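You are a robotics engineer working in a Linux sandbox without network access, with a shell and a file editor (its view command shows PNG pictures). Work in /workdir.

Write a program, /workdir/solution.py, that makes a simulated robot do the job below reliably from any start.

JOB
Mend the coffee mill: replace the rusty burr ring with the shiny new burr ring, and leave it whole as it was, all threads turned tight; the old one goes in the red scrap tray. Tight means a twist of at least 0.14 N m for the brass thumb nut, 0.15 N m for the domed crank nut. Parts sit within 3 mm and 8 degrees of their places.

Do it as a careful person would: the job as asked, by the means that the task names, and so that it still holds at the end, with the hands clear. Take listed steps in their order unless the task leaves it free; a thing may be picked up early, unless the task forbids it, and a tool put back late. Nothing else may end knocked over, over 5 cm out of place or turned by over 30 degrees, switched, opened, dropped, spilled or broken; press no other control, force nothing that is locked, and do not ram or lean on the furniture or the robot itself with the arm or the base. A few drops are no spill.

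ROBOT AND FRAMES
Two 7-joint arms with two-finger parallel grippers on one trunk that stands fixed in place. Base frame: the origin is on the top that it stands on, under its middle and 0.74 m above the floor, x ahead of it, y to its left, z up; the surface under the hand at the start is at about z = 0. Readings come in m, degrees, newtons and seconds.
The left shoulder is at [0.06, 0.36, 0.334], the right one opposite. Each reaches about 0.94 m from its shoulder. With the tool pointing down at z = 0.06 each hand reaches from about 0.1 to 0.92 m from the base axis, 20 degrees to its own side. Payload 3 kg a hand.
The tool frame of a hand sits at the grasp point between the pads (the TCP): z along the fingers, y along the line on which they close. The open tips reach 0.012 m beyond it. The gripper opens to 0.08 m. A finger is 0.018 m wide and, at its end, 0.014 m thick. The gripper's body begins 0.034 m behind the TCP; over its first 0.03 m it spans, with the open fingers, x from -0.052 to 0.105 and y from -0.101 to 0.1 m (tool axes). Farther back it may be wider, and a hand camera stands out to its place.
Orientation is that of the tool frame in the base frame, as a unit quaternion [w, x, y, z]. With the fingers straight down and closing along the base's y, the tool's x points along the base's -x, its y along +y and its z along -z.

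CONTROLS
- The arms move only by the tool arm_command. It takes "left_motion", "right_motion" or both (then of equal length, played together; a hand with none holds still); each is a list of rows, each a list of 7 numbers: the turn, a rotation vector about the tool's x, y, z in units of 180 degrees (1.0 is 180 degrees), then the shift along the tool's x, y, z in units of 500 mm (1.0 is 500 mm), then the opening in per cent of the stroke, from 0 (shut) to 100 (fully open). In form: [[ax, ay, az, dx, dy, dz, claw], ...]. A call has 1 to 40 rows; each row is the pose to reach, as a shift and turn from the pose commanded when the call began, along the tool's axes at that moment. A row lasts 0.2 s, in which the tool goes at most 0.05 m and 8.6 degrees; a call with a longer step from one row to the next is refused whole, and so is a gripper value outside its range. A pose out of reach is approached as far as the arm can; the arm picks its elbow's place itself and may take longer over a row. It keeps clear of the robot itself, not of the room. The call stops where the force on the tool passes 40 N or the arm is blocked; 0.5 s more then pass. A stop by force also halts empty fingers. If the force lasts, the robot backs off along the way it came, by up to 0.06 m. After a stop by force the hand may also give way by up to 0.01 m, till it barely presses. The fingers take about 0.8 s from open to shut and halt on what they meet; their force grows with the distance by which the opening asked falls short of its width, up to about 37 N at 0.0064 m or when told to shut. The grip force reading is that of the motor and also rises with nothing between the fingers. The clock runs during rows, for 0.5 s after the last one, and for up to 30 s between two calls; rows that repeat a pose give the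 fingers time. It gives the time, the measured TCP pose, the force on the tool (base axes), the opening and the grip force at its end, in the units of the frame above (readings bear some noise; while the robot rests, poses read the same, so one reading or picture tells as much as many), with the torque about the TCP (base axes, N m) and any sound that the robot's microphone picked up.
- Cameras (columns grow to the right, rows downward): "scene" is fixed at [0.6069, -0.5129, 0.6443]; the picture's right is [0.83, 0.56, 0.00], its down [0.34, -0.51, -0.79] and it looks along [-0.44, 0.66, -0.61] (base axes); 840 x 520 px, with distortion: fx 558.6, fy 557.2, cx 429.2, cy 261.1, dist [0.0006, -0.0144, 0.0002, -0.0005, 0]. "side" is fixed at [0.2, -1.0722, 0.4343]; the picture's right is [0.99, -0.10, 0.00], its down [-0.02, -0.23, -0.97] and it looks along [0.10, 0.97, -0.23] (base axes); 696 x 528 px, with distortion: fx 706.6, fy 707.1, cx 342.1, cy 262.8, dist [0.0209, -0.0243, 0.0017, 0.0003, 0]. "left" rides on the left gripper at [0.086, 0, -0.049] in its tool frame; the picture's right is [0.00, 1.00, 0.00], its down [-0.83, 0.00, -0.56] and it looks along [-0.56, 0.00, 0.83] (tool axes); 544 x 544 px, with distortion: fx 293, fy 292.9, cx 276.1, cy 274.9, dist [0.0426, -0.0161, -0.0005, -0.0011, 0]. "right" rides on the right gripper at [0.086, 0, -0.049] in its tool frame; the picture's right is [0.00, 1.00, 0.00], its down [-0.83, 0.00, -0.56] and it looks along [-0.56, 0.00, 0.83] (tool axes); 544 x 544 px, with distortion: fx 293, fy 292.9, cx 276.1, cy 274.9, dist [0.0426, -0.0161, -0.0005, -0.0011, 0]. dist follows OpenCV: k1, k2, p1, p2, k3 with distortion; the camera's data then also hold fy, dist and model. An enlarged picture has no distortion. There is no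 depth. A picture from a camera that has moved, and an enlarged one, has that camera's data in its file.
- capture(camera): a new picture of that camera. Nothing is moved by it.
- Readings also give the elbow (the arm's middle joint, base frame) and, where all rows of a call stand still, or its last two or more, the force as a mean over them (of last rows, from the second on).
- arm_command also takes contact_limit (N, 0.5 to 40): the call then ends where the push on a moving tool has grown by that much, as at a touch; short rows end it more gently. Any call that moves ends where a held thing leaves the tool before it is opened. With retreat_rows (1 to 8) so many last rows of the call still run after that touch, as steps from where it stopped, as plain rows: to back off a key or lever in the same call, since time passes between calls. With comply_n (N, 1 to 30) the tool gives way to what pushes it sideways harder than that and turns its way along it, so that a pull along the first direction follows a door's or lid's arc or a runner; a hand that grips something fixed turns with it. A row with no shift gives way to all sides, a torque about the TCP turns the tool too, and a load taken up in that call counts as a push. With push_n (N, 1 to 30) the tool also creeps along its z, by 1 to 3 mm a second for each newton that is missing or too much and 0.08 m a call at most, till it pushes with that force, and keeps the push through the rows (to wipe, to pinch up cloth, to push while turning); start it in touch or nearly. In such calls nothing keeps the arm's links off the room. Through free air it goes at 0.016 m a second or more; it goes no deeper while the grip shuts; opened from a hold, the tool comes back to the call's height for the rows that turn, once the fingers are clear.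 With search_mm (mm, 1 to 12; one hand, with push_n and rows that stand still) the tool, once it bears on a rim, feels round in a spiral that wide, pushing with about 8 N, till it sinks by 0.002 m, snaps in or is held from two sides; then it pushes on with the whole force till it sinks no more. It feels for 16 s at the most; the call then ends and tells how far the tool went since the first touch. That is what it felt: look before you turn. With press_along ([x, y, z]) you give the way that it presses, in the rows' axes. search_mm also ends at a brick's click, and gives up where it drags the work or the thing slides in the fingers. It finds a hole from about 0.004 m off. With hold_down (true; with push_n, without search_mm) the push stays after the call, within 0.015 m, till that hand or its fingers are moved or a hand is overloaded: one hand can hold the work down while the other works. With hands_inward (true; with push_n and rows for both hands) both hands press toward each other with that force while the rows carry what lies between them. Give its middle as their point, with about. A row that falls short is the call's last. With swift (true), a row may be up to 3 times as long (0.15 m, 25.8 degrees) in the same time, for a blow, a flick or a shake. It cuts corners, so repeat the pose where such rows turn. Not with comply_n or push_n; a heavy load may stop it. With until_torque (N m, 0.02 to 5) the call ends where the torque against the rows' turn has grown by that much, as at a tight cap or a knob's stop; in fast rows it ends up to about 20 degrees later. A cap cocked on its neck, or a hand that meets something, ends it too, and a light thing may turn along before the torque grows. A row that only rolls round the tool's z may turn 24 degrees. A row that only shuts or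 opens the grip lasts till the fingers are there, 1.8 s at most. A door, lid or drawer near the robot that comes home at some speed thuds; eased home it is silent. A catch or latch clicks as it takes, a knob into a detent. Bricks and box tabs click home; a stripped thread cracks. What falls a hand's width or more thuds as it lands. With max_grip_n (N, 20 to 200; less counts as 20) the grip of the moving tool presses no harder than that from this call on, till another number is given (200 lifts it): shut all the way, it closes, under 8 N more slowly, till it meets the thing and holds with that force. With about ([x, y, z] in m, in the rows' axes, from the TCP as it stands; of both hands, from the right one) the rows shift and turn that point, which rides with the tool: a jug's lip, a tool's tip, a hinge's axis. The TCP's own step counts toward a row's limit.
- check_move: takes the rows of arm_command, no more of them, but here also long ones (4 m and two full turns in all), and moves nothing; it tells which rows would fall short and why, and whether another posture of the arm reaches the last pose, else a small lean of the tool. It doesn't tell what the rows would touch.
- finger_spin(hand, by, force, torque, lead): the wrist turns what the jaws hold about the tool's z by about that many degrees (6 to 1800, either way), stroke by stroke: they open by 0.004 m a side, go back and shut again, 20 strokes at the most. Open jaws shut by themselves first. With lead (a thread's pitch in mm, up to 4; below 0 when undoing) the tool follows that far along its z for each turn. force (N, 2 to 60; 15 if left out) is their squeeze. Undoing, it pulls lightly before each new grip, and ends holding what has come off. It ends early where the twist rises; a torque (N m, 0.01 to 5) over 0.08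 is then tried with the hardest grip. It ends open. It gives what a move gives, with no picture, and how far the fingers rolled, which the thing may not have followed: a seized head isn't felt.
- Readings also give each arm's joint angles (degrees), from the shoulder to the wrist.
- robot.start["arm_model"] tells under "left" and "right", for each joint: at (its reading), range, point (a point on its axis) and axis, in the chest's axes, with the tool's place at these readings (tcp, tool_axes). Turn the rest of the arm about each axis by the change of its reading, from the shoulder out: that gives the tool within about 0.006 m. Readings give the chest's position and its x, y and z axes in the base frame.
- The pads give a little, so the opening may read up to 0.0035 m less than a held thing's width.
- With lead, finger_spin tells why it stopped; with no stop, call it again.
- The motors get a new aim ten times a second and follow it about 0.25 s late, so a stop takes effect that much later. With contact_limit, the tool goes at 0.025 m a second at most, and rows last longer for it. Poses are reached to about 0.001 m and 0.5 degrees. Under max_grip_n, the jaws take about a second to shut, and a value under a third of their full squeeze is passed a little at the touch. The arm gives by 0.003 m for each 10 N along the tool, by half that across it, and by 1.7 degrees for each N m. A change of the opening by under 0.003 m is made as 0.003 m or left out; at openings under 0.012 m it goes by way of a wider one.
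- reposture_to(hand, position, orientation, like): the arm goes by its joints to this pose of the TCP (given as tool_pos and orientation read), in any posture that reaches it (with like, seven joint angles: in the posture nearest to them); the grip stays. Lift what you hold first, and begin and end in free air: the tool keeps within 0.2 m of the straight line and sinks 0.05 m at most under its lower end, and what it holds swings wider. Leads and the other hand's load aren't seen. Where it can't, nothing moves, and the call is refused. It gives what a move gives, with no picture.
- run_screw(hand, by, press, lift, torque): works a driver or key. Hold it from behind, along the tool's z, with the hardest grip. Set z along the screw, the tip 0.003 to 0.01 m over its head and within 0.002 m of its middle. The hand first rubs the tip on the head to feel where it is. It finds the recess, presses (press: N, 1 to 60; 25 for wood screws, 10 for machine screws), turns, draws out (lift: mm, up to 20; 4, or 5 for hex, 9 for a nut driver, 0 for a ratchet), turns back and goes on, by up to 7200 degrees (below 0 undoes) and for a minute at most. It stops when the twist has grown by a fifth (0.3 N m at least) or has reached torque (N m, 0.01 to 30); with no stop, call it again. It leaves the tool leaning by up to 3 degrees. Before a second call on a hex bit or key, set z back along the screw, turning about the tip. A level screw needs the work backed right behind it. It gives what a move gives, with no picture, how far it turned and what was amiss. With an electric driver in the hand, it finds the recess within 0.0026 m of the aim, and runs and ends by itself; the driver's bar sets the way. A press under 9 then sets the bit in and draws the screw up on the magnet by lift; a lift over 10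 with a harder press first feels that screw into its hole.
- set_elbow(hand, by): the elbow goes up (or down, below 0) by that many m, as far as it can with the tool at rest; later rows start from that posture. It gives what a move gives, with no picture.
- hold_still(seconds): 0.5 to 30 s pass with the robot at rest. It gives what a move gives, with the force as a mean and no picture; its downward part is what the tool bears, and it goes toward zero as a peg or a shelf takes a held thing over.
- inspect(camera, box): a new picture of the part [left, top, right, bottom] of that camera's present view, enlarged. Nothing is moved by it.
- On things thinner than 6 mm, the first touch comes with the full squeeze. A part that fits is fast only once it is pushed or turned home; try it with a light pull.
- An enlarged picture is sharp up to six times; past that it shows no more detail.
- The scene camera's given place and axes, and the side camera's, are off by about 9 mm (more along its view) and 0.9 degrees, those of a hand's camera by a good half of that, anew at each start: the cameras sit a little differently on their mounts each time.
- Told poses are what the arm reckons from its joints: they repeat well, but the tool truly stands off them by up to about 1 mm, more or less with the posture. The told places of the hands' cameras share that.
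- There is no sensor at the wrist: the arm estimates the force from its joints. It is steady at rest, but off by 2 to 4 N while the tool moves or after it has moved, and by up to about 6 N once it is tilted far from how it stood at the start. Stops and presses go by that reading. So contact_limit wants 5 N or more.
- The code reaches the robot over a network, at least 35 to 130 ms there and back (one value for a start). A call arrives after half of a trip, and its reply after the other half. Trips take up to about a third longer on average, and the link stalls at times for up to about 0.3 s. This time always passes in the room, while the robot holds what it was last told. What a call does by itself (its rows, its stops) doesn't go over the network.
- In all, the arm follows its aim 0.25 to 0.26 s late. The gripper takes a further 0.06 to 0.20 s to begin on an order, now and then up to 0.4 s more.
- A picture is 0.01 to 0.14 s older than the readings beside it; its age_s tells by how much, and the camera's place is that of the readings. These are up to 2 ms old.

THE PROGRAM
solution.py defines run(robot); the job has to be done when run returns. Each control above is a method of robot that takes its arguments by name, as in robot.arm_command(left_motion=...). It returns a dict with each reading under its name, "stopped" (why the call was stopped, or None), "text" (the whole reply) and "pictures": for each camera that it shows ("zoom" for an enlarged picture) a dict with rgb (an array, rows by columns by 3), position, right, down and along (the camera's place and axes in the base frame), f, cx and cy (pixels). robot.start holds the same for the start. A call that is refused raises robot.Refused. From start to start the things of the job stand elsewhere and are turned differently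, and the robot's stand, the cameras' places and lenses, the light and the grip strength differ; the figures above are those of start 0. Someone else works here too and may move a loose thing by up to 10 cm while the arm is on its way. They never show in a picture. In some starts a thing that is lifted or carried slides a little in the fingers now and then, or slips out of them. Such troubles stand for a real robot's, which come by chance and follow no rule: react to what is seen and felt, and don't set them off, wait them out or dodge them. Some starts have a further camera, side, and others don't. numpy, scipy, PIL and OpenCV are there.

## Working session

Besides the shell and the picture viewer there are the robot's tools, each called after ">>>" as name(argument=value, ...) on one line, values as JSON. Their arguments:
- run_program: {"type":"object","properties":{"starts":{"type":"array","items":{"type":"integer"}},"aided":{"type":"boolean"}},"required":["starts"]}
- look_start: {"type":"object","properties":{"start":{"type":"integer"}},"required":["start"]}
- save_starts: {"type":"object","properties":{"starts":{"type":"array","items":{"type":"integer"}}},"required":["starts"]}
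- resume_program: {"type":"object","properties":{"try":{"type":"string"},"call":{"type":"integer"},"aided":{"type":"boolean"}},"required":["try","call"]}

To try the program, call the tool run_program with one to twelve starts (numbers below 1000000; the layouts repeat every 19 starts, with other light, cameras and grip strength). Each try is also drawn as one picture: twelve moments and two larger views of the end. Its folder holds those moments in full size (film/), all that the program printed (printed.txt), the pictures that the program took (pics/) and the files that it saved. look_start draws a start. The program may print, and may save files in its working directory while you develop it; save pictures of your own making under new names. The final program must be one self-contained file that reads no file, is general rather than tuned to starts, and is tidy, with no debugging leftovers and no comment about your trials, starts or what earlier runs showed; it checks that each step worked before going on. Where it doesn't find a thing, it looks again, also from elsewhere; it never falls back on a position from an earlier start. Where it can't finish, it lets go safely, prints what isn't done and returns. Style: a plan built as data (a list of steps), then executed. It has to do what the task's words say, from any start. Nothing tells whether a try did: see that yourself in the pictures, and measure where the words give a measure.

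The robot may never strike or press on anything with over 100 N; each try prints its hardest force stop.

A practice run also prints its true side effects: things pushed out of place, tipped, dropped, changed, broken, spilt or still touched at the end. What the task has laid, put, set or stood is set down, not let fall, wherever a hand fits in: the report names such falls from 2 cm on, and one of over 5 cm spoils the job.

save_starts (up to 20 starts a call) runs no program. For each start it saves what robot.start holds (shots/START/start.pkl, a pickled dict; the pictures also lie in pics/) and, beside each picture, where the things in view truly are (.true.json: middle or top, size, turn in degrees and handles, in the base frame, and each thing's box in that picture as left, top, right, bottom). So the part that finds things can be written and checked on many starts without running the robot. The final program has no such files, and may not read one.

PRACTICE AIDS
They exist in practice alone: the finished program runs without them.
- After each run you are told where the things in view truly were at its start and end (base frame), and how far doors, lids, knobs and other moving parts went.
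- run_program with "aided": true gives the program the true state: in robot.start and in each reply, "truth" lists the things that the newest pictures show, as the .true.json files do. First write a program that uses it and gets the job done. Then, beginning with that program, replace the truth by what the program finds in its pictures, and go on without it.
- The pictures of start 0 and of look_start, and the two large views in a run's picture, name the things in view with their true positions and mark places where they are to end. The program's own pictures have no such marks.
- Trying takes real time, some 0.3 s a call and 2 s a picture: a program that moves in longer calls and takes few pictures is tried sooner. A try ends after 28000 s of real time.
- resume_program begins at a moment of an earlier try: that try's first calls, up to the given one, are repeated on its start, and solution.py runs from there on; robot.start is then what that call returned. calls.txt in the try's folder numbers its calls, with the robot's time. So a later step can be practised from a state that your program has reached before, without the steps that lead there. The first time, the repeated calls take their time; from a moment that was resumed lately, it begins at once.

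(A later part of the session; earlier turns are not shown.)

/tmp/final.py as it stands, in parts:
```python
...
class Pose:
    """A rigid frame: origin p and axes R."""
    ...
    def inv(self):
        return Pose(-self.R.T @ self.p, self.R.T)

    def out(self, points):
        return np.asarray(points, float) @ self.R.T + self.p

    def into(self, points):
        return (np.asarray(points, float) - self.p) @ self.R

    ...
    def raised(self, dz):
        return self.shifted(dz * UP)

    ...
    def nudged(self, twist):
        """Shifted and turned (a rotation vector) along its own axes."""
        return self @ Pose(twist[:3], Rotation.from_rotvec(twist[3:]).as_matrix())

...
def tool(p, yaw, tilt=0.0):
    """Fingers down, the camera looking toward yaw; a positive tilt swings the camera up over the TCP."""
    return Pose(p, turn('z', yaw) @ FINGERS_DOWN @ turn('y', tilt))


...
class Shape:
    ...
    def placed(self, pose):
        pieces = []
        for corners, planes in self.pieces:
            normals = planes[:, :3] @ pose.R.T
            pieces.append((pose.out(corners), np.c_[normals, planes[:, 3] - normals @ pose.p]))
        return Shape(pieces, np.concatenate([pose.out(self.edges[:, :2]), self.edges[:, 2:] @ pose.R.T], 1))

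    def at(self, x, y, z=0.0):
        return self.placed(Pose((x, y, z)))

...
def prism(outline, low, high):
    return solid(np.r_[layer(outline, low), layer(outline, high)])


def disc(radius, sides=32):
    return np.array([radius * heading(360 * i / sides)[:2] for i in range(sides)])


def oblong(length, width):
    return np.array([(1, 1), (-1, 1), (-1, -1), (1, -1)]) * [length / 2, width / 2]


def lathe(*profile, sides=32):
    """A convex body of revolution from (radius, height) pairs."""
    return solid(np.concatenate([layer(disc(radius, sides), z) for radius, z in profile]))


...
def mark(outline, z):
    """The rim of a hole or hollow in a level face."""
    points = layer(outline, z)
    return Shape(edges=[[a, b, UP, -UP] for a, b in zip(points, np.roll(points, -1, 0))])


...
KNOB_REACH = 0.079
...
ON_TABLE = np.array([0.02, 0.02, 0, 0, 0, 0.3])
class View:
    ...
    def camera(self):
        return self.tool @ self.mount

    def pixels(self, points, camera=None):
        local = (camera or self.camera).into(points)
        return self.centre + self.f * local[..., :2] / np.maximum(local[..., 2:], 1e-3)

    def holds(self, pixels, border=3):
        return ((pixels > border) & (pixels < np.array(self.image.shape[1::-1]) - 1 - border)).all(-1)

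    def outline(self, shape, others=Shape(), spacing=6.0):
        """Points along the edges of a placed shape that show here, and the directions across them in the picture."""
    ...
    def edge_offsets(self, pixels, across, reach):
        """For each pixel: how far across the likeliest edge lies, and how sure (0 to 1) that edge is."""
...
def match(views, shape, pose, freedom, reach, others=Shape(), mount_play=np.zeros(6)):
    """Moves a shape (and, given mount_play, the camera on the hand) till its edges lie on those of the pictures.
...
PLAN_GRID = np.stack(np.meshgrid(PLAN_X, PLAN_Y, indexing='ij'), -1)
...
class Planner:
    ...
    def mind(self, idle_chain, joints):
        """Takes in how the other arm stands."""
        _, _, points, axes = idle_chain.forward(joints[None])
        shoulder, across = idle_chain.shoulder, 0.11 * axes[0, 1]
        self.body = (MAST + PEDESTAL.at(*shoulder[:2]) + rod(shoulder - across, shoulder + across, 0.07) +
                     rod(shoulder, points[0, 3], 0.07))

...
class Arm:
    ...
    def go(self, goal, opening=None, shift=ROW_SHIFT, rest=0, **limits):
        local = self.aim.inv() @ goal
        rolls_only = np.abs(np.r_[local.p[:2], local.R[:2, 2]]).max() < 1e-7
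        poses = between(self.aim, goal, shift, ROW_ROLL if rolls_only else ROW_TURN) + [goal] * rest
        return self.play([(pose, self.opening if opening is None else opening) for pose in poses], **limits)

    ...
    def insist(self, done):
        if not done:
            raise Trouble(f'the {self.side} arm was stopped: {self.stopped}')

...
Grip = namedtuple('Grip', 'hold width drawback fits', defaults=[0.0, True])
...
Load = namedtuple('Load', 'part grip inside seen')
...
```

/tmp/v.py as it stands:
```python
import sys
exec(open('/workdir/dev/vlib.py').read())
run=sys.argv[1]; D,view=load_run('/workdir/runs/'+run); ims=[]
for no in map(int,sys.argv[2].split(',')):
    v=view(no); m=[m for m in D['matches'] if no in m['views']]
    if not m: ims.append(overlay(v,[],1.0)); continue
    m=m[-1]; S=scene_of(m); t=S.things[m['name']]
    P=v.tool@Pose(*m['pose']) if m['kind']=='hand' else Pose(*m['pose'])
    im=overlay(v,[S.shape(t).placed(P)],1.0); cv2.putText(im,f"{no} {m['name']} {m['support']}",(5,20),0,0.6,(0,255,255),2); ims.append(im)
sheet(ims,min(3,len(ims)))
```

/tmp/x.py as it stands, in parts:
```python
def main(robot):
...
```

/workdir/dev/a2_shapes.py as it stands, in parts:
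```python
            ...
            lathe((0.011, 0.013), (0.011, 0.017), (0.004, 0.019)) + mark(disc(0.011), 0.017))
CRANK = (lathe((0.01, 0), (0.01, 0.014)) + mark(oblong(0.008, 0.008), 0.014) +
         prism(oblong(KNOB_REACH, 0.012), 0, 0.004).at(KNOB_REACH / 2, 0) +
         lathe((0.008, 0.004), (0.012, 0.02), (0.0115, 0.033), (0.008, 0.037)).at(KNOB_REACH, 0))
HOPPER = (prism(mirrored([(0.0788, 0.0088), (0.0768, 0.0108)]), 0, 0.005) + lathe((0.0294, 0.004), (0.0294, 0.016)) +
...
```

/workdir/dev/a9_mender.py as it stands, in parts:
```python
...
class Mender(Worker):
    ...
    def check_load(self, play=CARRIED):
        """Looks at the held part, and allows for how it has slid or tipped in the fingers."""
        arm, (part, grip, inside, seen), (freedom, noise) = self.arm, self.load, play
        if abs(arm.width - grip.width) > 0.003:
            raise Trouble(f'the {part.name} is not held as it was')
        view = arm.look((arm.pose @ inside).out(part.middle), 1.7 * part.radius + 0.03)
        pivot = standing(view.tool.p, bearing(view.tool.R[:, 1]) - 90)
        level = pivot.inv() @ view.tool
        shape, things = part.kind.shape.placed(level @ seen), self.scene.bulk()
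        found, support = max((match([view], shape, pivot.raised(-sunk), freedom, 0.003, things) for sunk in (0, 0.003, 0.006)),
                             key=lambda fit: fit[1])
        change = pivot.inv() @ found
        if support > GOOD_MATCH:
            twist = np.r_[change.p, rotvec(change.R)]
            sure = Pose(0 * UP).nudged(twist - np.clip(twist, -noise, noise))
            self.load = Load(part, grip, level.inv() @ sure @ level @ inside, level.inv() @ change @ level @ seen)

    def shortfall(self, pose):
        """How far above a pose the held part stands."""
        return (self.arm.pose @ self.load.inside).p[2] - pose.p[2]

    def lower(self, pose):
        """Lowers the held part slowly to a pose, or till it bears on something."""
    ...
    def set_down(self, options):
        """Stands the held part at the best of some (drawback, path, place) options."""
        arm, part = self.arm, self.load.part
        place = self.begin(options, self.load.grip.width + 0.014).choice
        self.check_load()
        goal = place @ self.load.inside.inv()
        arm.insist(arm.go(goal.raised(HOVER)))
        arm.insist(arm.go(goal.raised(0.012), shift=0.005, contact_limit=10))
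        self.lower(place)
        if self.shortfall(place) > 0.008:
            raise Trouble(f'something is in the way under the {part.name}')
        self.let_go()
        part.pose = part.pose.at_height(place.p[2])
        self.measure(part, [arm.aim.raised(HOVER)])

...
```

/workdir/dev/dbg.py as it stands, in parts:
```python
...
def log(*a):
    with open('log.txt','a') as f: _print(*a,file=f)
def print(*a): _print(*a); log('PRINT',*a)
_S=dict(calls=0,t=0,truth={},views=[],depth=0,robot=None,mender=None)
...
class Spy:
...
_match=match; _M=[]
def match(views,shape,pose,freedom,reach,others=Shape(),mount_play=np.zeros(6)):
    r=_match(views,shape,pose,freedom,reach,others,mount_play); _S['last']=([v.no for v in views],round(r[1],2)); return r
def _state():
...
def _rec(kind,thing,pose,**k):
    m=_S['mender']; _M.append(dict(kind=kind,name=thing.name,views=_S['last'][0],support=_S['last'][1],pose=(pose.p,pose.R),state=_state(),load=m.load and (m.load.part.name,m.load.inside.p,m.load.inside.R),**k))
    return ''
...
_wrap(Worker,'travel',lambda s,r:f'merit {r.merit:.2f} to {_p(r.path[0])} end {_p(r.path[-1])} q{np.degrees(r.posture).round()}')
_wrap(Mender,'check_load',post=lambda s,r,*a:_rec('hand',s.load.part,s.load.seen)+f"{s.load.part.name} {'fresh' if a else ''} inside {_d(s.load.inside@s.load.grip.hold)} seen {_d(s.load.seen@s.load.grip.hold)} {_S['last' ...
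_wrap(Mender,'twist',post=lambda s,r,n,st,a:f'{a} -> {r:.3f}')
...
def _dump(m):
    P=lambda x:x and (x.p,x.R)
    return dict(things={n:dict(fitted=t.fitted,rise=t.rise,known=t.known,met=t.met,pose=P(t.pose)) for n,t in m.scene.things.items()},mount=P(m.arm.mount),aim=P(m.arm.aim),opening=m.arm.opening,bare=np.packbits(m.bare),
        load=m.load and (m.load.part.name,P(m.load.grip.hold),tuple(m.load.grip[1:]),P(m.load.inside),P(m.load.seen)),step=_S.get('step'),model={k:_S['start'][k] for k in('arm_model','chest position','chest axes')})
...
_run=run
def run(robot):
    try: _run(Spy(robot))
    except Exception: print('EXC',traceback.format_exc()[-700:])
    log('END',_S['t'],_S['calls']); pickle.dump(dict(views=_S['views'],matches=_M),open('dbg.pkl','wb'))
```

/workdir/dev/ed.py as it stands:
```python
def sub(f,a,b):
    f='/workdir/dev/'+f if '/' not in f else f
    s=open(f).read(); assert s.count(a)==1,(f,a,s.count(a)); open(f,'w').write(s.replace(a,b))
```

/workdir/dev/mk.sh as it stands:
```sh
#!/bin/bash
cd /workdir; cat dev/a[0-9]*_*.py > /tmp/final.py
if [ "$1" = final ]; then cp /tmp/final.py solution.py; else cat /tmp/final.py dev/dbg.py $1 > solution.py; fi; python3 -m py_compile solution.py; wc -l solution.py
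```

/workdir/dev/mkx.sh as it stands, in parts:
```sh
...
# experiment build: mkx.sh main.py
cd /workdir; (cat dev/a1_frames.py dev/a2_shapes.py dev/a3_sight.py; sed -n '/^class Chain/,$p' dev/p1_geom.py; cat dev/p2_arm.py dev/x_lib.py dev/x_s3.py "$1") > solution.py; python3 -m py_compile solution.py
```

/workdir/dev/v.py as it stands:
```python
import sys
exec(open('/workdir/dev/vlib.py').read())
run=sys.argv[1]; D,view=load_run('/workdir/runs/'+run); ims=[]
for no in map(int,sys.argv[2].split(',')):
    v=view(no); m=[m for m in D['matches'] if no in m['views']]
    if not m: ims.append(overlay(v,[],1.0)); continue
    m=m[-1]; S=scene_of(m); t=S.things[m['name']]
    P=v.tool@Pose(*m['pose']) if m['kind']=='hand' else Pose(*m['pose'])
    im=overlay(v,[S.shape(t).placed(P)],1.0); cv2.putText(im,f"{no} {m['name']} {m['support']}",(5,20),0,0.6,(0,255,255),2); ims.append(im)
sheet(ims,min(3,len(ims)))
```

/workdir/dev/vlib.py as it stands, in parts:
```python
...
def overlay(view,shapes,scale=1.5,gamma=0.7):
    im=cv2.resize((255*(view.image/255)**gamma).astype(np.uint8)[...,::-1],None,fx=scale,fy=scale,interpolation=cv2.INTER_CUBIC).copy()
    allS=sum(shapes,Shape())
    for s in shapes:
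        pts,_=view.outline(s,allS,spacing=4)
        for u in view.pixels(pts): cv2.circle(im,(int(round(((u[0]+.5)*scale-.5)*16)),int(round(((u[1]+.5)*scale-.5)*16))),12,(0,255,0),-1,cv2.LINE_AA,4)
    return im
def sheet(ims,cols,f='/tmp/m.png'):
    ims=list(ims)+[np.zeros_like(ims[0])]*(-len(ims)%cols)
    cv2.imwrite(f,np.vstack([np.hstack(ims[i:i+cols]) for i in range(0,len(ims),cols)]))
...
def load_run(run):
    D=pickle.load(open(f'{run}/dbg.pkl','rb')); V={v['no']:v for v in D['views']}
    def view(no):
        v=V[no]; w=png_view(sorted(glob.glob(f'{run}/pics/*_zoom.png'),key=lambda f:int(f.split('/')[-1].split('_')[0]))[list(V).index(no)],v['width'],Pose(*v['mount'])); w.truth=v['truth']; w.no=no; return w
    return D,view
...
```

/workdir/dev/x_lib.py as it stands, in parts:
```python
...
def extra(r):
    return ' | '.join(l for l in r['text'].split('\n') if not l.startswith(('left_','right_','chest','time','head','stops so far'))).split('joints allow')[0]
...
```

View /tmp/m.png

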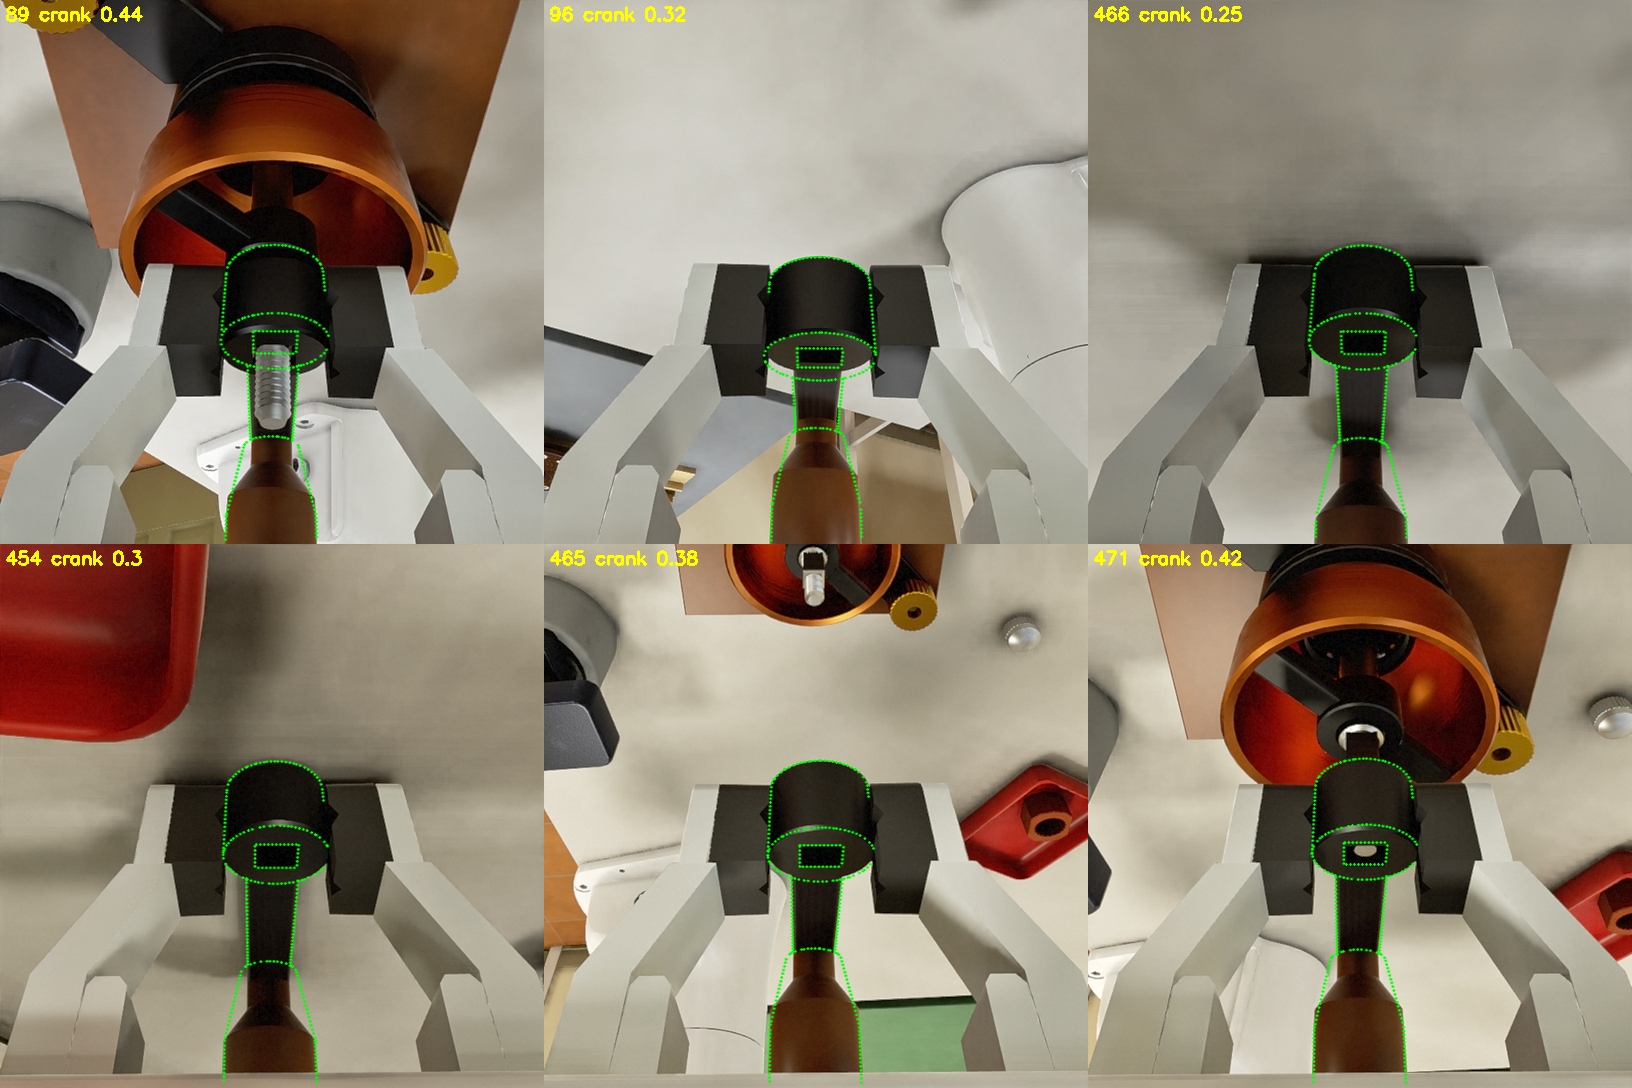

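```bash
cd /workdir; cat > /tmp/k.py <<'EOF'
exec(open('/workdir/dev/vlib.py').read())
from scipy.optimize import minimize
items=[]
for run in ('037_start16','037_start18','037_start13'):
    D,view=load_run('runs/'+run)
    for m in D['matches']:
        if m['name']=='crank' and m['kind']=='best' and m['support']>0.3:
            for no in m['views']: items.append((view(no),Pose(*m['pose'])))
    m=[m for m in D['matches'] if m['name']=='coffee mill' and m['kind']=='best'][1]
    for no in m['views']: items.append((view(no),Pose(*m['pose']).raised(0.147)))
print(len(items))
def crank(p):
    r0,z1,r1,z2,r2,z3,r3,z4,r4,z5=np.array(p)/1000
    return (lathe((0.01, 0), (0.01, 0.014)) + mark(oblong(0.008, 0.008), 0.014) +
         prism(oblong(KNOB_REACH, 0.012), 0, 0.004).at(KNOB_REACH / 2, 0) + (lathe((r0,0.004),(r0,z1+0.001))+lathe((r0,z1),(r1,z2),(r2,z3),(r3,z4),(r4,z5))).at(KNOB_REACH,0))
C=crank([5,12,10,17,11.8,24,11.2,33,7,37])
ims=[]
for v,P in items:
    c=v.pixels(P.out([KNOB_REACH,0,0.02])); 
    if not v.holds(c,40): continue
    s=v.f*0.035/v.camera.into(P.out([KNOB_REACH,0,0.02]))[2]; k=200/s
    im=overlay(v,[C.placed(P)],k,0.55); x,y=(c*k).astype(int); im=np.pad(im,((200,200),(200,200),(0,0)))[y:y+400,x:x+400]; ims.append(im)
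sheet(ims[:12],4)
EOF
python3 /tmp/k.py
```

```text
21
```

View /tmp/m.png

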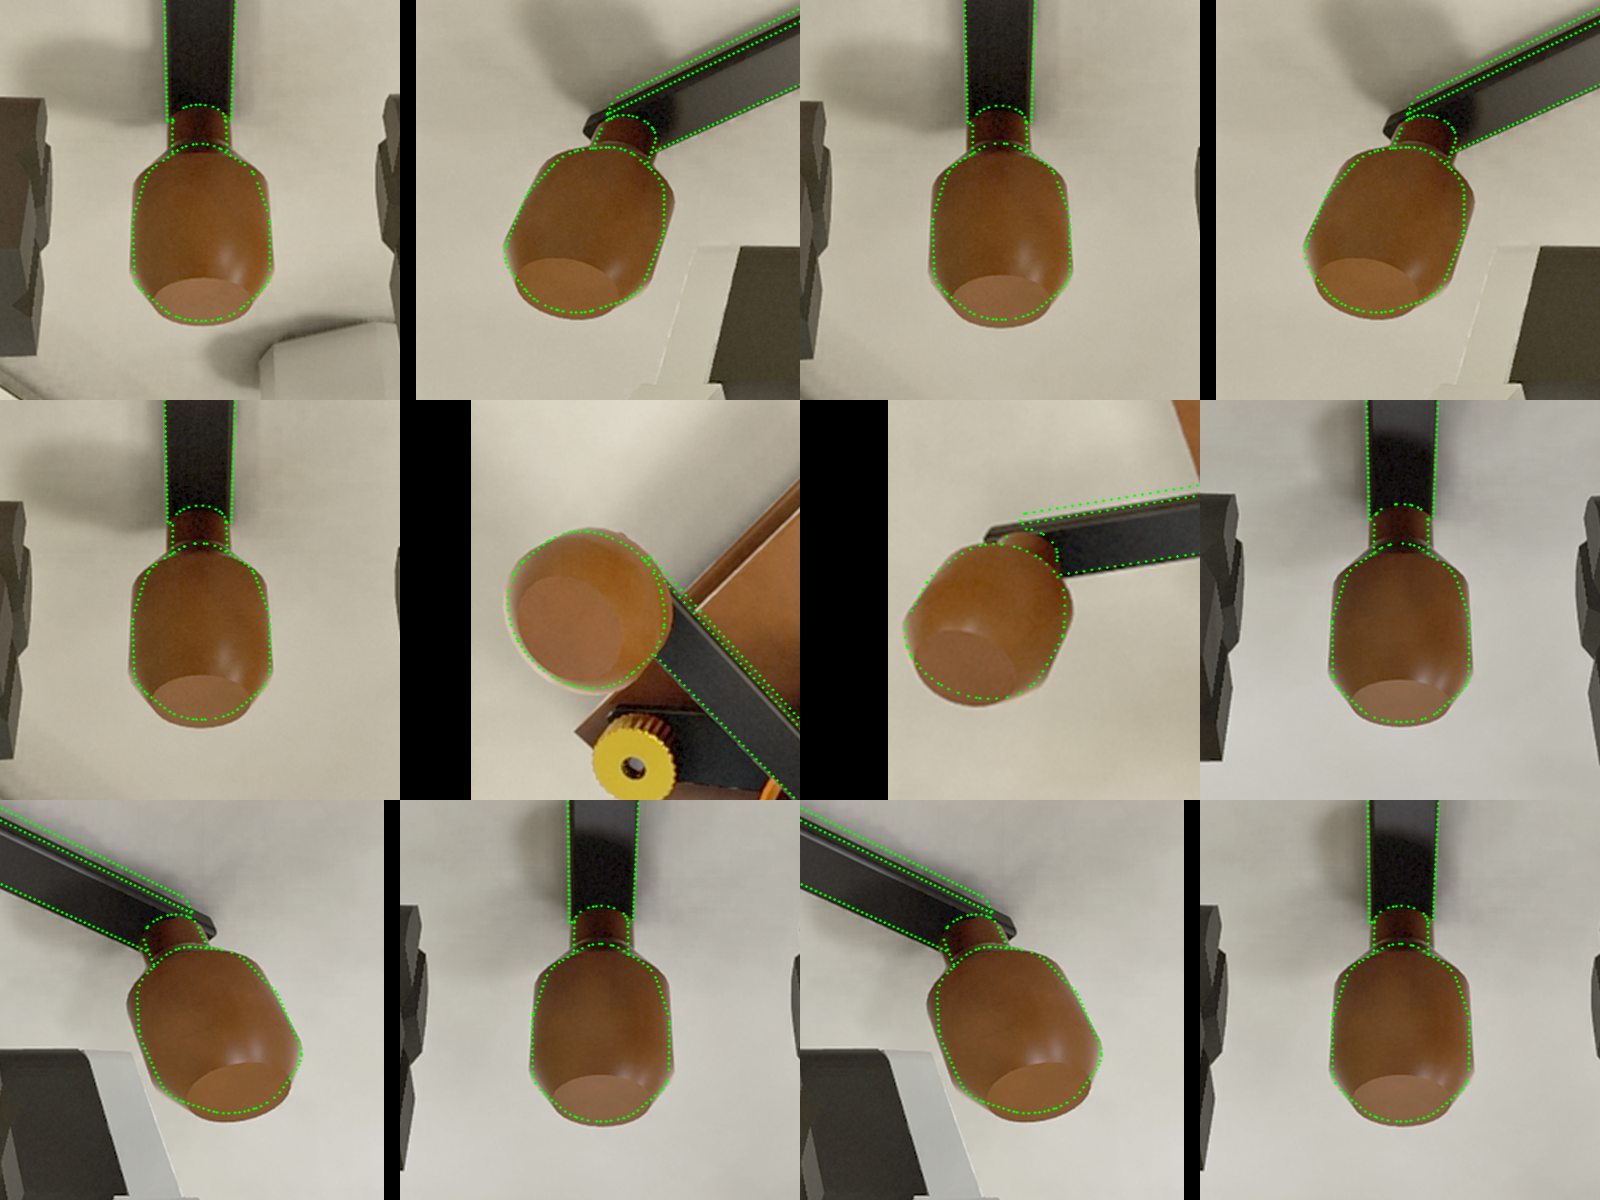

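```bash
cd /workdir; cat > /tmp/k2.py <<'EOF'
src=open('/tmp/k.py').read().split('def crank')[0]; exec(src)
groups=[]
for run in ('037_start16','037_start18','037_start13'):
    D,view=load_run('runs/'+run)
    for m in D['matches']:
        if m['name']=='crank' and m['kind']=='best' and len(m['views'])==2: groups.append(([view(no) for no in m['views']],Pose(*m['pose']),ON_TABLE))
        if m['name']=='crank' and m['kind']=='hand' and m['views'][0] in (454,466): 
            v=view(m['views'][0]); groups.append(([v],v.tool@Pose(*m['pose']),ON_TABLE*0.1))
groups=groups[::1]; print(len(groups))
def crank(p):
    L,r0,z1,r1,z2,z3,r4,z5,end,w,t,rh,hh=np.array(p)/1000
    return (lathe((rh, 0), (rh, hh)) + mark(oblong(0.008, 0.008), hh) +
         prism([(0,w),(0,-w),(L+end-0.003,-w),(L+end-0.003,w),(L+end,w-0.003),(L+end,0.003-w)], 0, t) + (lathe((r0,t),(r0,z1+0.001),sides=16)+lathe((r0,z1),(r1,z2),(r1,z3),(r4,z5))+mark(disc(r4),z5)).at(L,0))
def score(p,refit=False):
    C=crank(p); tot=[]
    for i,(vs,P,fr) in enumerate(groups):
        if refit: P,_=match(vs,C,P,fr,0.002); groups[i]=(vs,P,fr)
        for v in vs:
            pts,ac=v.outline(C.placed(P)); off,sure=v.edge_offsets(v.pixels(pts),ac,5); tot.append(np.mean(sure*np.exp(-0.5*(off/1.5)**2)))
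    return np.mean(tot)
p=np.array([79.5,5,12,12,18,32,7.5,38,6,6,4,10,14.])
for it,step in enumerate((1,0.5,0.5,0.25)):
    s=score(p,True)
    for i in range(len(p)):
        for d in (step,-step):
            q=p.copy(); q[i]+=d; t=score(q)
            if t>s: p,s=q,t; break
    print(p,round(s,3),flush=True)
EOF
time python3 /tmp/k2.py
```

```text
21
9
[79.5  6.  12.  12.  18.  32.   7.5 38.   6.   6.   5.  10.  14. ] 0.526
[79.   6.  12.5 12.  18.5 32.   8.  38.   6.   5.5  5.5 10.  14. ] 0.591
[79.   6.  12.5 12.  19.  31.5  8.  38.   5.5  5.5  5.5 10.  14. ] 0.612
[78.75  6.   12.75 12.   19.25 31.75  8.   38.    5.75  5.5   5.5  10.
 14.  ] 0.617
real	0m5.114s
user	0m5.211s
sys	0m0.104s
```

```bash
cd /workdir; python3 - <<'EOF'
exec(open('/workdir/dev/ed.py').read())
sub('a2_shapes.py','''CRANK = (lathe((0.01, 0), (0.01, 0.014)) + mark(oblong(0.008, 0.008), 0.014) +
         prism(oblong(KNOB_REACH, 0.012), 0, 0.004).at(KNOB_REACH / 2, 0) +
         lathe((0.008, 0.004), (0.012, 0.02), (0.0115, 0.033), (0.008, 0.037)).at(KNOB_REACH, 0))''',
'''KNOB = (lathe((0.0058, 0.005), (0.0058, 0.014), sides=16) + mark(disc(0.008), 0.038) +
        lathe((0.0058, 0.0127), (0.012, 0.019), (0.012, 0.0318), (0.008, 0.038)))
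CRANK = (lathe((0.01, 0), (0.01, 0.014)) + mark(oblong(0.008, 0.008), 0.014) +
         prism(oblong(0.084, 0.0112), 0, 0.0053).at(0.042, 0) + KNOB.at(KNOB_REACH, 0))''')
EOF
python3 dev/slides.py runs/037_start11 runs/037_start13 runs/037_start16 runs/037_start18 | grep crank; grep -h -A1 "=check_load  crank" runs/037_start1[368]/log.txt | grep -o "crank\[.*" | head -0; python3 dev/v.py 037_start18 89,96,466; cp /tmp/m.png /tmp/m1.png; python3 dev/v.py 037_start16 454,465,471; python3 -c "
import cv2,numpy as np
cv2.imwrite('/tmp/m.png',cv2.resize(np.vstack([cv2.imread('/tmp/m1.png'),cv2.imread('/tmp/m.png')]),None,fx=0.8,fy=0.8))"; grep -h "T .*crank" runs/037_start16/log.txt | grep -o "crank\[[^]]*\][^]]*\]" | tr '\n' ' '
```

```text
start11 99 crank             true   2.6 best  -0.1 BAD -0.1:0.41  2.6:0.31  3.8:0.33  9.5:0.39 13.5:0.28 15.2:0.19
start11 106 crank             true   2.1 best   9.5 BAD -0.1:0.25  2.5:0.28  4.5:0.25  9.5:0.33 10.5:0.22 14.3:0.09
start13 89 crank             true   3.4 best  12.8 BAD  0.4:0.42  2.9:0.41  5.6:0.39 10.3:0.33 12.8:0.43 14.5:0.37
start13 96 crank             true   3.5 best   3.2      0.5:0.38  3.2:0.41  4.5:0.36  9.8:0.39 10.7:0.21 14.5:0.16
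start13 454 crank             true  -0.1 best  -0.5     -0.5:0.74  2.8:0.44  6.1:0.36  9.5:0.22 11.3:0.33 12.2:0.20
start13 465 crank             true   0.8 best  -0.7     -0.7:0.77  2.6:0.39  5.7:0.21  9.4:0.18 11.6:0.23 12.7:0.22
start13 471 crank             true   0.2 best  -0.9     -0.9:0.68  2.6:0.44  5.5:0.26  7.2:0.20 12.5:0.30 16.3:0.16
start16 89 crank             true   2.5 best  -0.4 BAD -0.4:0.62  3.7:0.49  7.5:0.46  9.9:0.39 12.6:0.40 13.9:0.35
start16 96 crank             true   2.3 best   0.7      0.7:0.45  4.3:0.43  4.5:0.43  9.6:0.31 10.3:0.32 14.5:0.23
start16 454 crank             true   0.1 best  -0.6     -0.6:0.72  2.3:0.51  8.1:0.32  9.3:0.25 12.2:0.28 12.8:0.25
start16 465 crank             true   3.9 best  -0.6 BAD -0.6:0.78  3.0:0.46  6.7:0.40 11.7:0.39 12.1:0.30 12.6:0.26
start16 471 crank             true   4.0 best  -0.7 BAD -0.7:0.76  2.6:0.49  6.2:0.47  7.7:0.44 13.1:0.36 13.1:0.33
start18 89 crank             true   2.6 best  -1.5 BAD -1.5:0.57  3.2:0.46  6.6:0.47  9.8:0.31 12.2:0.37 13.3:0.30
start18 96 crank             true   4.4 best   9.6 BAD -0.3:0.35  2.9:0.32  5.8:0.37  9.5:0.40  9.6:0.40 14.1:0.19
start18 466 crank             true   0.0 best  -0.7     -0.7:0.71  3.0:0.39  7.2:0.30 11.2:0.29 11.9:0.20 12.1:0.22
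start18 477 crank             true   0.1 best  -0.8     -0.8:0.69  1.8:0.43  7.0:0.27 11.4:0.31 11.5:0.32 12.0:0.25
start18 483 crank             true  -0.1 best  -0.8     -0.8:0.71  1.7:0.45  6.8:0.21 11.5:0.24 11.6:0.23 15.5:0.16
crank[([0.197, 0.082, 0.166], -97.0, 0)] crank[([0.197, 0.081, 0.164], -97.0, 2)] crank[([0.197, 0.081, 0.164], -97.0, 3)] crank[([0.197, 0.081, 0.163], -97.0, 5)] crank[([0.197, 0.081, 0.179], -97.0, 5)] crank[([0.197, 0.08, 0.205], -97.0, 5)] crank[([0.197, 0.08, 0.263], -97.0, 5)] crank[([0.401, -0.103, 0.263], 60.0, 4)] crank[([0.401, -0.104, 0.076], 60.0, 2)] crank[([0.401, -0.103, 0.028], 60.0, 2)] crank[([0.401, -0.103, 0.019], 60.0, 0)] crank[([0.401, -0.102, 0.019], 60.0, 0)] crank[([0.4, -0.103, 0.048], 60.0, 0)] crank[([0.4, -0.102, 0.078], 60.0, 0)] crank[([0.4, -0.103, 0.264], 60.0, 0)] crank[([0.165, 0.104, 0.26], -156.0, 6)] crank[([0.165, 0.104, 0.261], -156.0, 5)] crank[([0.198, 0.08, 0.261], -97.0, 5)] crank[([0.198, 0.08, 0.261], -96.0, 5)] crank[([0.198, 0.081, 0.203], -96.0, 5)] crank[([0.199, 0.081, 0.194], -96.0, 5)] crank[([0.199, 0.08, 0.187], -96.0, 5)] crank[([0.199, 0.08, 0.176], -96.0, 5)] crank[([0.198, 0.08, 0.176], -96.0, 5)] crank[([0.198, 0.079, 0.163], -96.0, 5)] crank[([0.198, 0.079, 0.164], -96.0, 4)] crank[([0.199, 0.079, 0.165], -96.0, 2)] crank[([0.197, 0.08, 0.166], -98.0, 0)] crank[([0.195, 0.08, 0.166], -102.0, 0)] crank[([0.193, 0.08, 0.165], -105.0, 0)] crank[([0.192, 0.081, 0.165], -106.0, 0)] 
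```

View /tmp/m.png

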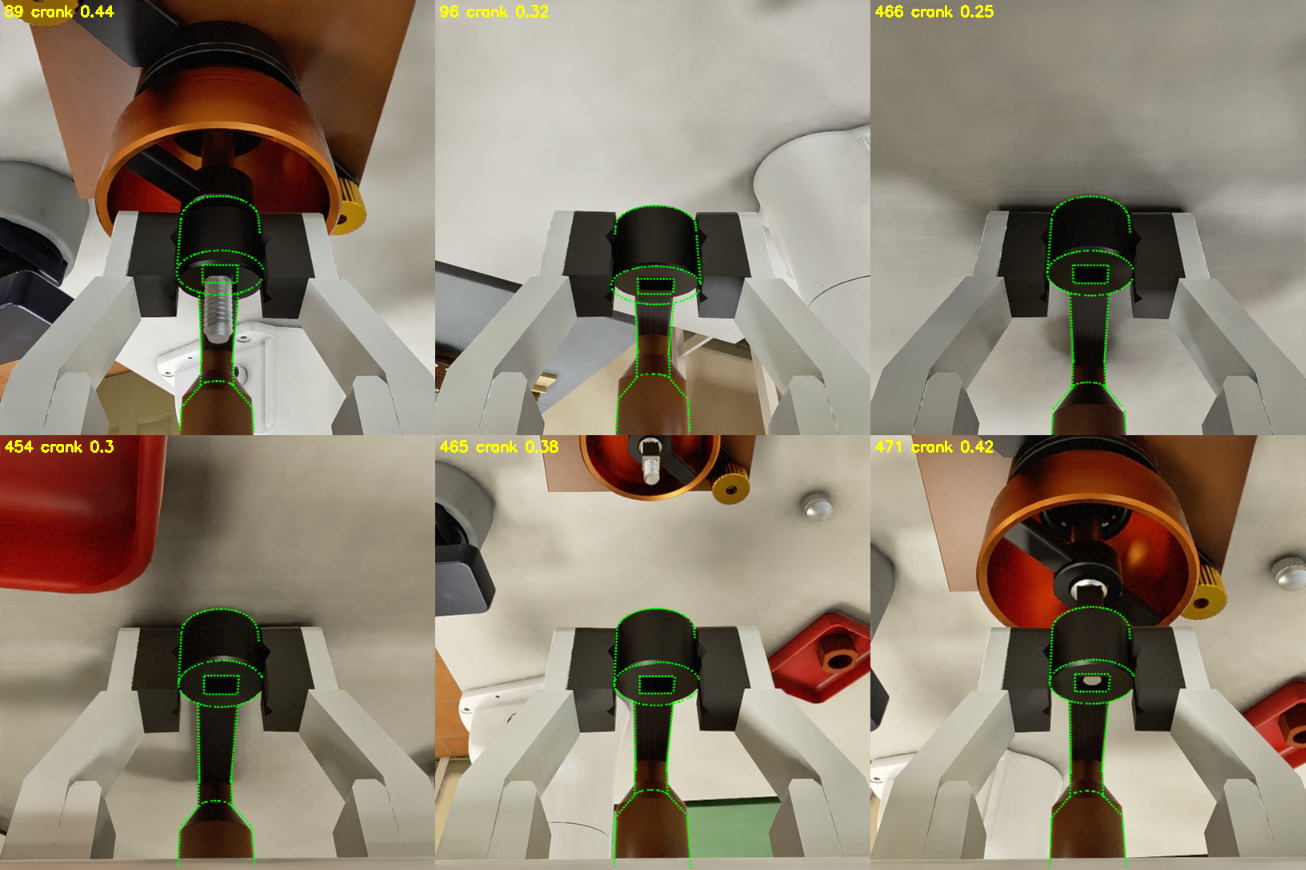

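```bash
cd /workdir; python3 - <<'EOF'
exec(open('/workdir/dev/ed.py').read())
sub('a9_mender.py','''        found, support = max((match([view], shape, pivot.raised(-sunk), freedom, 0.003, things) for sunk in (0, 0.003, 0.006)),
                             key=lambda fit: fit[1])
        change = pivot.inv() @ found
''','''        starts = [pivot.nudged([0, 0, -sunk, 0, tip, 0])
                  for sunk in np.arange(-0.001, 0.016, 0.002) for tip in ((-0.09, 0, 0.09) if part.radius > 0.04 else (0,))]
        found, support = max((match([view], shape, start, freedom, 0.003, things) for start in starts),
                             key=lambda fit: fit[1] - 8 * abs(fit[0].p[2] - pivot.p[2]))
        change = pivot.inv() @ found
''')
sub('a9_mender.py','''        arm.insist(arm.go(goal.raised(0.012), shift=0.005, contact_limit=10))
        self.lower(place)
        if self.shortfall(place) > 0.008:
            raise''','''        if arm.go(goal.raised(0.018), shift=0.005, contact_limit=10):
            self.lower(place)
        if self.shortfall(place) > 0.003:
            self.check_load()
            self.lower(place)
        if self.shortfall(place) > 0.006:
            self.bare &= np.linalg.norm(PLAN_GRID - place.p[:2], axis=2) > 0.02
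            raise''')
sub('dbg.py',"r=_match(views,shape,pose,freedom,reach,others,mount_play); _S['last']=([v.no for v in views],round(r[1],2)); return r",
"r=_match(views,shape,pose,freedom,reach,others,mount_play); nos=[v.no for v in views]; _S['best']=(nos,max(round(r[1],2),_S['best'][1] if _S.get('best',[0])[0]==nos else 0)); _S['last']=(nos,round(r[1],2)); return r")
sub('dbg.py',"""post=lambda s,r,*a:_rec('hand',s.load.part,s.load.seen)+""","""post=lambda s,r,*a:(_S.update(last=_S['best']) or '')+_rec('hand',s.load.part,s.load.seen)+""")
sub('dbg.py',"""    log('END',_S['t'],_S['calls']);""","""    if _S['mender']: pickle.dump(_dump(_S['mender']),open(f"state_{_S['calls']}.pkl",'wb'))
    log('END',_S['t'],_S['calls']);""")
EOF
cat > dev/res.py <<'EOF'
import sys,base64,zlib,subprocess
run,call,x=sys.argv[1:4]
blob=base64.b64encode(zlib.compress(open(f'/workdir/runs/{run}/state_{call}.pkl','rb').read())).decode()
src=f'''
import base64,zlib
_STATE=pickle.loads(zlib.decompress(base64.b64decode("{blob}")))
class Resumed:
    def __init__(s,robot):
        s._r=robot; s.start=dict(robot.hold_still(seconds=0.5)); s.start.update(_STATE['model'])
        s.start['pictures']={{h:robot.capture(camera=h)['pictures'][h] for h in ('left','right')}}; s.Refused=robot.Refused
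    def __getattr__(s,n): return getattr(s._r,n)
def restore(R):
    m=Mender(R); D=_STATE; P=lambda x:x and Pose(*x)
    for n,t in D['things'].items():
        x=m.scene.things[n]; x.fitted,x.rise,x.known,x.met,x.pose=t['fitted'],t['rise'],t['known'],t['met'],P(t['pose'])
    m.arm.mount=P(D['mount']); m.arm.opening=D['opening']; m.bare=np.unpackbits(D['bare'])[:m.bare.size].reshape(m.bare.shape)>0
    m.planner.mind(m.idle.chain,m.idle.joints); _S['mender']=m; m.arm.calibrated=True
    if D['load']:
        n,h,g,i,s=D['load']; m.load=Load(m.scene.things[n],Grip(P(h),*g),P(i),P(s))
    return m
def go_on(m,R,first=None,last=None):
    global PLAN,Mender
    PLAN=PLAN[_STATE['step'] if first is None else first:last]; K=Mender
    class Again(K):
        def __new__(c,r): return m
    Mender=Again
    _run(R)
def run(robot):
    R=Spy(Resumed(robot))
    try: main(restore(R),R)
    except Exception: print('EXC',traceback.format_exc()[-900:])
    log('END',_S['t'],_S['calls']); pickle.dump(dict(views=_S['views'],matches=_M),open('dbg.pkl','wb'))
'''+open(x).read()
open('/tmp/extra.py','w').write(src); subprocess.run(['/workdir/dev/mk.sh','/tmp/extra.py'])
EOF
grep -n "STEP" runs/037_start16/log.txt; awk '/STEP refit domed/{c++} c>=1' runs/037_start16/log.txt | awk '/screw_down/{c++} c>=1' | cut -c1-210 | head -60
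```

```text
1:STEP survey  call 0 t0
51:STEP lay_aside domed nut call 39 t47.3
108:STEP lay_aside crank call 75 t150.7
146:STEP lay_aside first thumb nut call 103 t188.9
209:STEP lay_aside second thumb nut call 142 t318.3
272:STEP lay_aside hopper call 180 t441.4
312:STEP scrap rusty burr ring call 207 t479.9
355:STEP refit new burr ring call 237 t520.6
439:STEP refit hopper call 295 t603.3
487:STEP refit first thumb nut call 331 t653.4
576:STEP refit second thumb nut call 386 t801.3
658:STEP refit crank call 441 t952.9
714:STEP refit domed nut call 480 t999.8
815:STEP scrap rusty burr ring call 543 t1143.6
  screw_down domed nut 
    #519 t1054.0 arm28 p[0.2031, 0.1198, 0.1797] F[1.2, -0.9, 1.9] Tz-0.2 w0.023 J[73, 6, 1, 137, 0, 38, 90]  
        T new[([0.203, 0.121, 0.093], -95.0, 0)] dome[([0.203, 0.12, 0.176], -81.0, 0)]
    #520 t1063.5 arm34 p[0.2031, 0.1198, 0.1783] F[2.8, -1.2, 0.7] Tz-0.26 w0.0228 J[67, 6, 7, 137, -1, 38, 91]  
        T dome[([0.203, 0.12, 0.175], -57.0, 0)]
    #521 t1073.2 arm34 p[0.2034, 0.1195, 0.1774] F[4.2, 0.6, 1.4] Tz-0.4 w0.0228 J[63, 6, 10, 137, -2, 37, 91]  
        T new[([0.202, 0.12, 0.093], -95.0, 0)] dome[([0.203, 0.12, 0.174], -32.0, 0)]
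    #522 t1082.9 arm34 p[0.2035, 0.1197, 0.1764] F[1.4, -0.1, 0.3] Tz-0.26 w0.023 J[60, 6, 14, 137, -3, 37, 92]  
        T dome[([0.203, 0.12, 0.173], -7.0, 0)]
    #523 t1092.8 arm34 p[0.2038, 0.1194, 0.1755] F[4.0, 0.3, 0.9] Tz-0.17 w0.023 J[58, 6, 16, 137, -3, 37, 92]  
        T new[([0.203, 0.12, 0.093], -96.0, 0)] hopper[([0.203, 0.12, 0.118], -51.0, 0)] crank[([0.198, 0.079, 0.164], -96.0, 4)] thumb[([0.246, 0.067, 0.103], -118.0, 0), ([0.16, 0.173, 0.103], -155.0, 0)] dom
    #524 t1102.3 arm34 p[0.2033, 0.1195, 0.1745] F[2.3, -0.8, 1.5] Tz-0.23 w0.023 J[53, 7, 21, 137, -4, 37, 93]  
        T crank[([0.199, 0.079, 0.165], -96.0, 2)] dome[([0.203, 0.12, 0.171], 40.0, 0)]
    #525 t1107.2 arm17 p[0.2029, 0.1196, 0.1745] F[1.9, -3.3, 0.9] Tz-0.22 w0.023 J[54, 7, 19, 137, -4, 37, 92]  
        T crank[([0.197, 0.08, 0.166], -98.0, 0)] dome[([0.203, 0.12, 0.171], -127.0, 0)]
    #526 t1113.1 arm20 p[0.2026, 0.1202, 0.1738] F[2.2, 3.9, 0.4] Tz-0.12 w0.023 J[44, 7, 30, 137, -6, 37, -29]  
        T box[([0.203, 0.12, 0.087], -97.0, 0)] hopper[([0.203, 0.12, 0.118], -52.0, 0)] crank[([0.195, 0.08, 0.166], -102.0, 0)] thumb[([0.246, 0.066, 0.103], -119.0, 0), ([0.161, 0.173, 0.103], -155.0, 0)] do
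    #527 t1114.6 arm1 p[0.2026, 0.1202, 0.1738] F[-1.8, 0.0, 0.6] Tz-0.19 w0.032 J[44, 7, 30, 137, -6, 37, -29]  
        T dome[([0.203, 0.12, 0.17], -171.0, 0)]
  =twist domed nut 44 -> 0.070
    #528 t1119.0 arm15 p[0.2026, 0.1208, 0.1736] F[2.0, 2.4, 0.4] Tz-0.06 w0.023 J[43, 8, 30, 137, -6, 37, -29]  
        T crank[([0.193, 0.08, 0.165], -105.0, 0)] dome[([0.203, 0.12, 0.17], 171.0, 0)]
    #529 t1120.5 arm1 p[0.2026, 0.1208, 0.1736] F[-1.9, 0.3, 0.2] Tz-0.2 w0.0322 J[43, 8, 30, 137, -6, 37, -29]  
  =twist domed nut 44 -> 0.140
    #530 t1124.7 arm15 p[0.2027, 0.1206, 0.1736] F[0.3, 2.1, 0.4] Tz0.07 w0.023 J[42, 8, 31, 137, -6, 37, -30]  
        T box[([0.203, 0.119, 0.087], -97.0, 0)] crank[([0.192, 0.081, 0.165], -106.0, 0)] dome[([0.203, 0.119, 0.17], 169.0, 0)]
    #531 t1126.3 arm1 p[0.2014, 0.1203, 0.1749] F[-1.2, 0.4, 0.6] Tz-0.23 w0.0322 J[42, 7, 31, 137, -6, 37, -30]  
  =twist domed nut 44 -> 0.300
    #532 t1130.7 arm15 p[0.2027, 0.1204, 0.1748] F[1.4, 3.1, -0.2] Tz0.01 w0.0232 J[42, 7, 31, 137, -6, 37, -29]  
        T dome[([0.203, 0.119, 0.17], 168.0, 0)]
    #533 t1132.3 arm1 p[0.2016, 0.1201, 0.1749] F[-2.2, 1.5, 0.9] Tz-0.08 w0.0322 J[42, 7, 32, 137, -6, 37, -29]  
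        T dome[([0.203, 0.119, 0.17], 169.0, 0)]
  =twist domed nut 44 -> 0.090
    #534 t1136.5 arm15 p[0.2024, 0.1207, 0.1739] F[2.5, 3.6, 0.9] Tz0.02 w0.023 J[41, 8, 32, 137, -6, 37, -30]  
        T dome[([0.203, 0.119, 0.17], 167.0, 0)]
    #535 t1138.0 arm1 p[0.2024, 0.1207, 0.1739] F[-0.9, 0.3, 1.0] Tz-0.21 w0.0322 J[41, 8, 32, 137, -6, 37, -30]  
  =twist domed nut 44 -> 0.230
    #536 t1139.0 arm2 p[0.2019, 0.1202, 0.1741] F[-1.7, 0.3, 0.1] Tz-0.11 w0.0322 J[37, 8, 36, 137, -8, 37, -73]  
    #537 t1139.9 arm1 p[0.2016, 0.1205, 0.203] F[-2.7, 0.4, 0.2] Tz-0.25 w0.0322 J[36, 4, 37, 136, -3, 41, -75]  
    #538 t1140.9 arm2 p[0.2013, 0.12, 0.2602] F[-0.9, 0.0, 1.0] Tz-0.18 w0.0322 J[36, -4, 37, 133, 3, 50, -80]  
    #539 t1142.0 arm2 p[0.2024, 0.1201, 0.2598] F[-1.7, 0.2, 1.7] Tz-0.16 w0.0322 J[36, -3, 37, 133, 3, 50, -80]  
    #541 t1143.6 arm4 p[0.2024, 0.1199, 0.2598] F[-1.8, 1.4, 0.4] Tz-0.23 w0.0322 J[34, -4, 39, 133, 3, 49, -20]  
  =best_match coffee mill (0.2025,0.1192,0.0000|-96.6,0.0) ([540, 542], 0.58) was (0.2018,0.1201,0.0000|-95.8,0.0)
  =misfit domed nut [0.  0.1 0.5][ 0.3 -0.4  0. ]
STEP scrap rusty burr ring call 543 t1143.6
  find scrap tray 
  travel  merit 1.99 to (0.4315,-0.2466,0.4600|-170.0,158.0) end (0.4315,-0.2466,0.4600|-170.0,158.0) q[ 15. -16.   0. 115.   2. 103.   6.]
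    #544 t1147.5 rep0 p[0.431, -0.2473, 0.4598] F[-2.1, 1.3, 0.7] Tz0.02 w0.0322 J[12, -16, 3, 115, 3, 103, 5]  
    #545 t1148.3 arm1 p[0.4311, -0.2469, 0.4598] F[-2.0, 1.3, 0.7] Tz0.02 w0.0322 J[12, -16, 3, 115, 3, 103, 5]  
    #547 t1149.7 arm1 p[0.4311, -0.247, 0.4597] F[-2.0, 1.2, 0.7] Tz0.02 w0.0796 J[12, -16, 3, 115, 3, 103, 5]  
  =best_match scrap tray (0.3722,-0.2572,0.0000|53.0,0.0) ([548], 0.87) was (0.3724,-0.2571,0.0000|53.0,0.0)
  find rusty burr ring 
  travel  merit 1.99 to (0.4433,-0.2302,0.4600|-170.0,158.0) end (0.4433,-0.2302,0.4600|-170.0,158.0) q[ 17. -13.   0. 112.   3. 103.   7.]
    #549 t1150.9 rep0 p[0.4431, -0.2303, 0.4606] F[-1.8, -0.9, 0.4] Tz-0.13 w0.0796 J[16, -13, 1, 112, 3, 103, 7]  
    #550 t1151.7 arm1 p[0.443, -0.2306, 0.4604] F[-1.7, -1.0, 0.4] Tz-0.13 w0.0796 J[16, -13, 1, 112, 3, 103, 7]  
    #552 t1152.8 arm1 p[0.443, -0.2306, 0.4604] F[-1.7, -1.0, 0.4] Tz-0.13 w0.0796 J[16, -13, 1, 112, 3, 103, 7]  
  =best_match rusty burr ring (0.3837,-0.2404,0.0040|-89.8,0.0) ([553], 0.7) was (0.3842,-0.2406,0.0040|89.9,0.0)
PRINT The mill is mended.
END 1152.8 553
```

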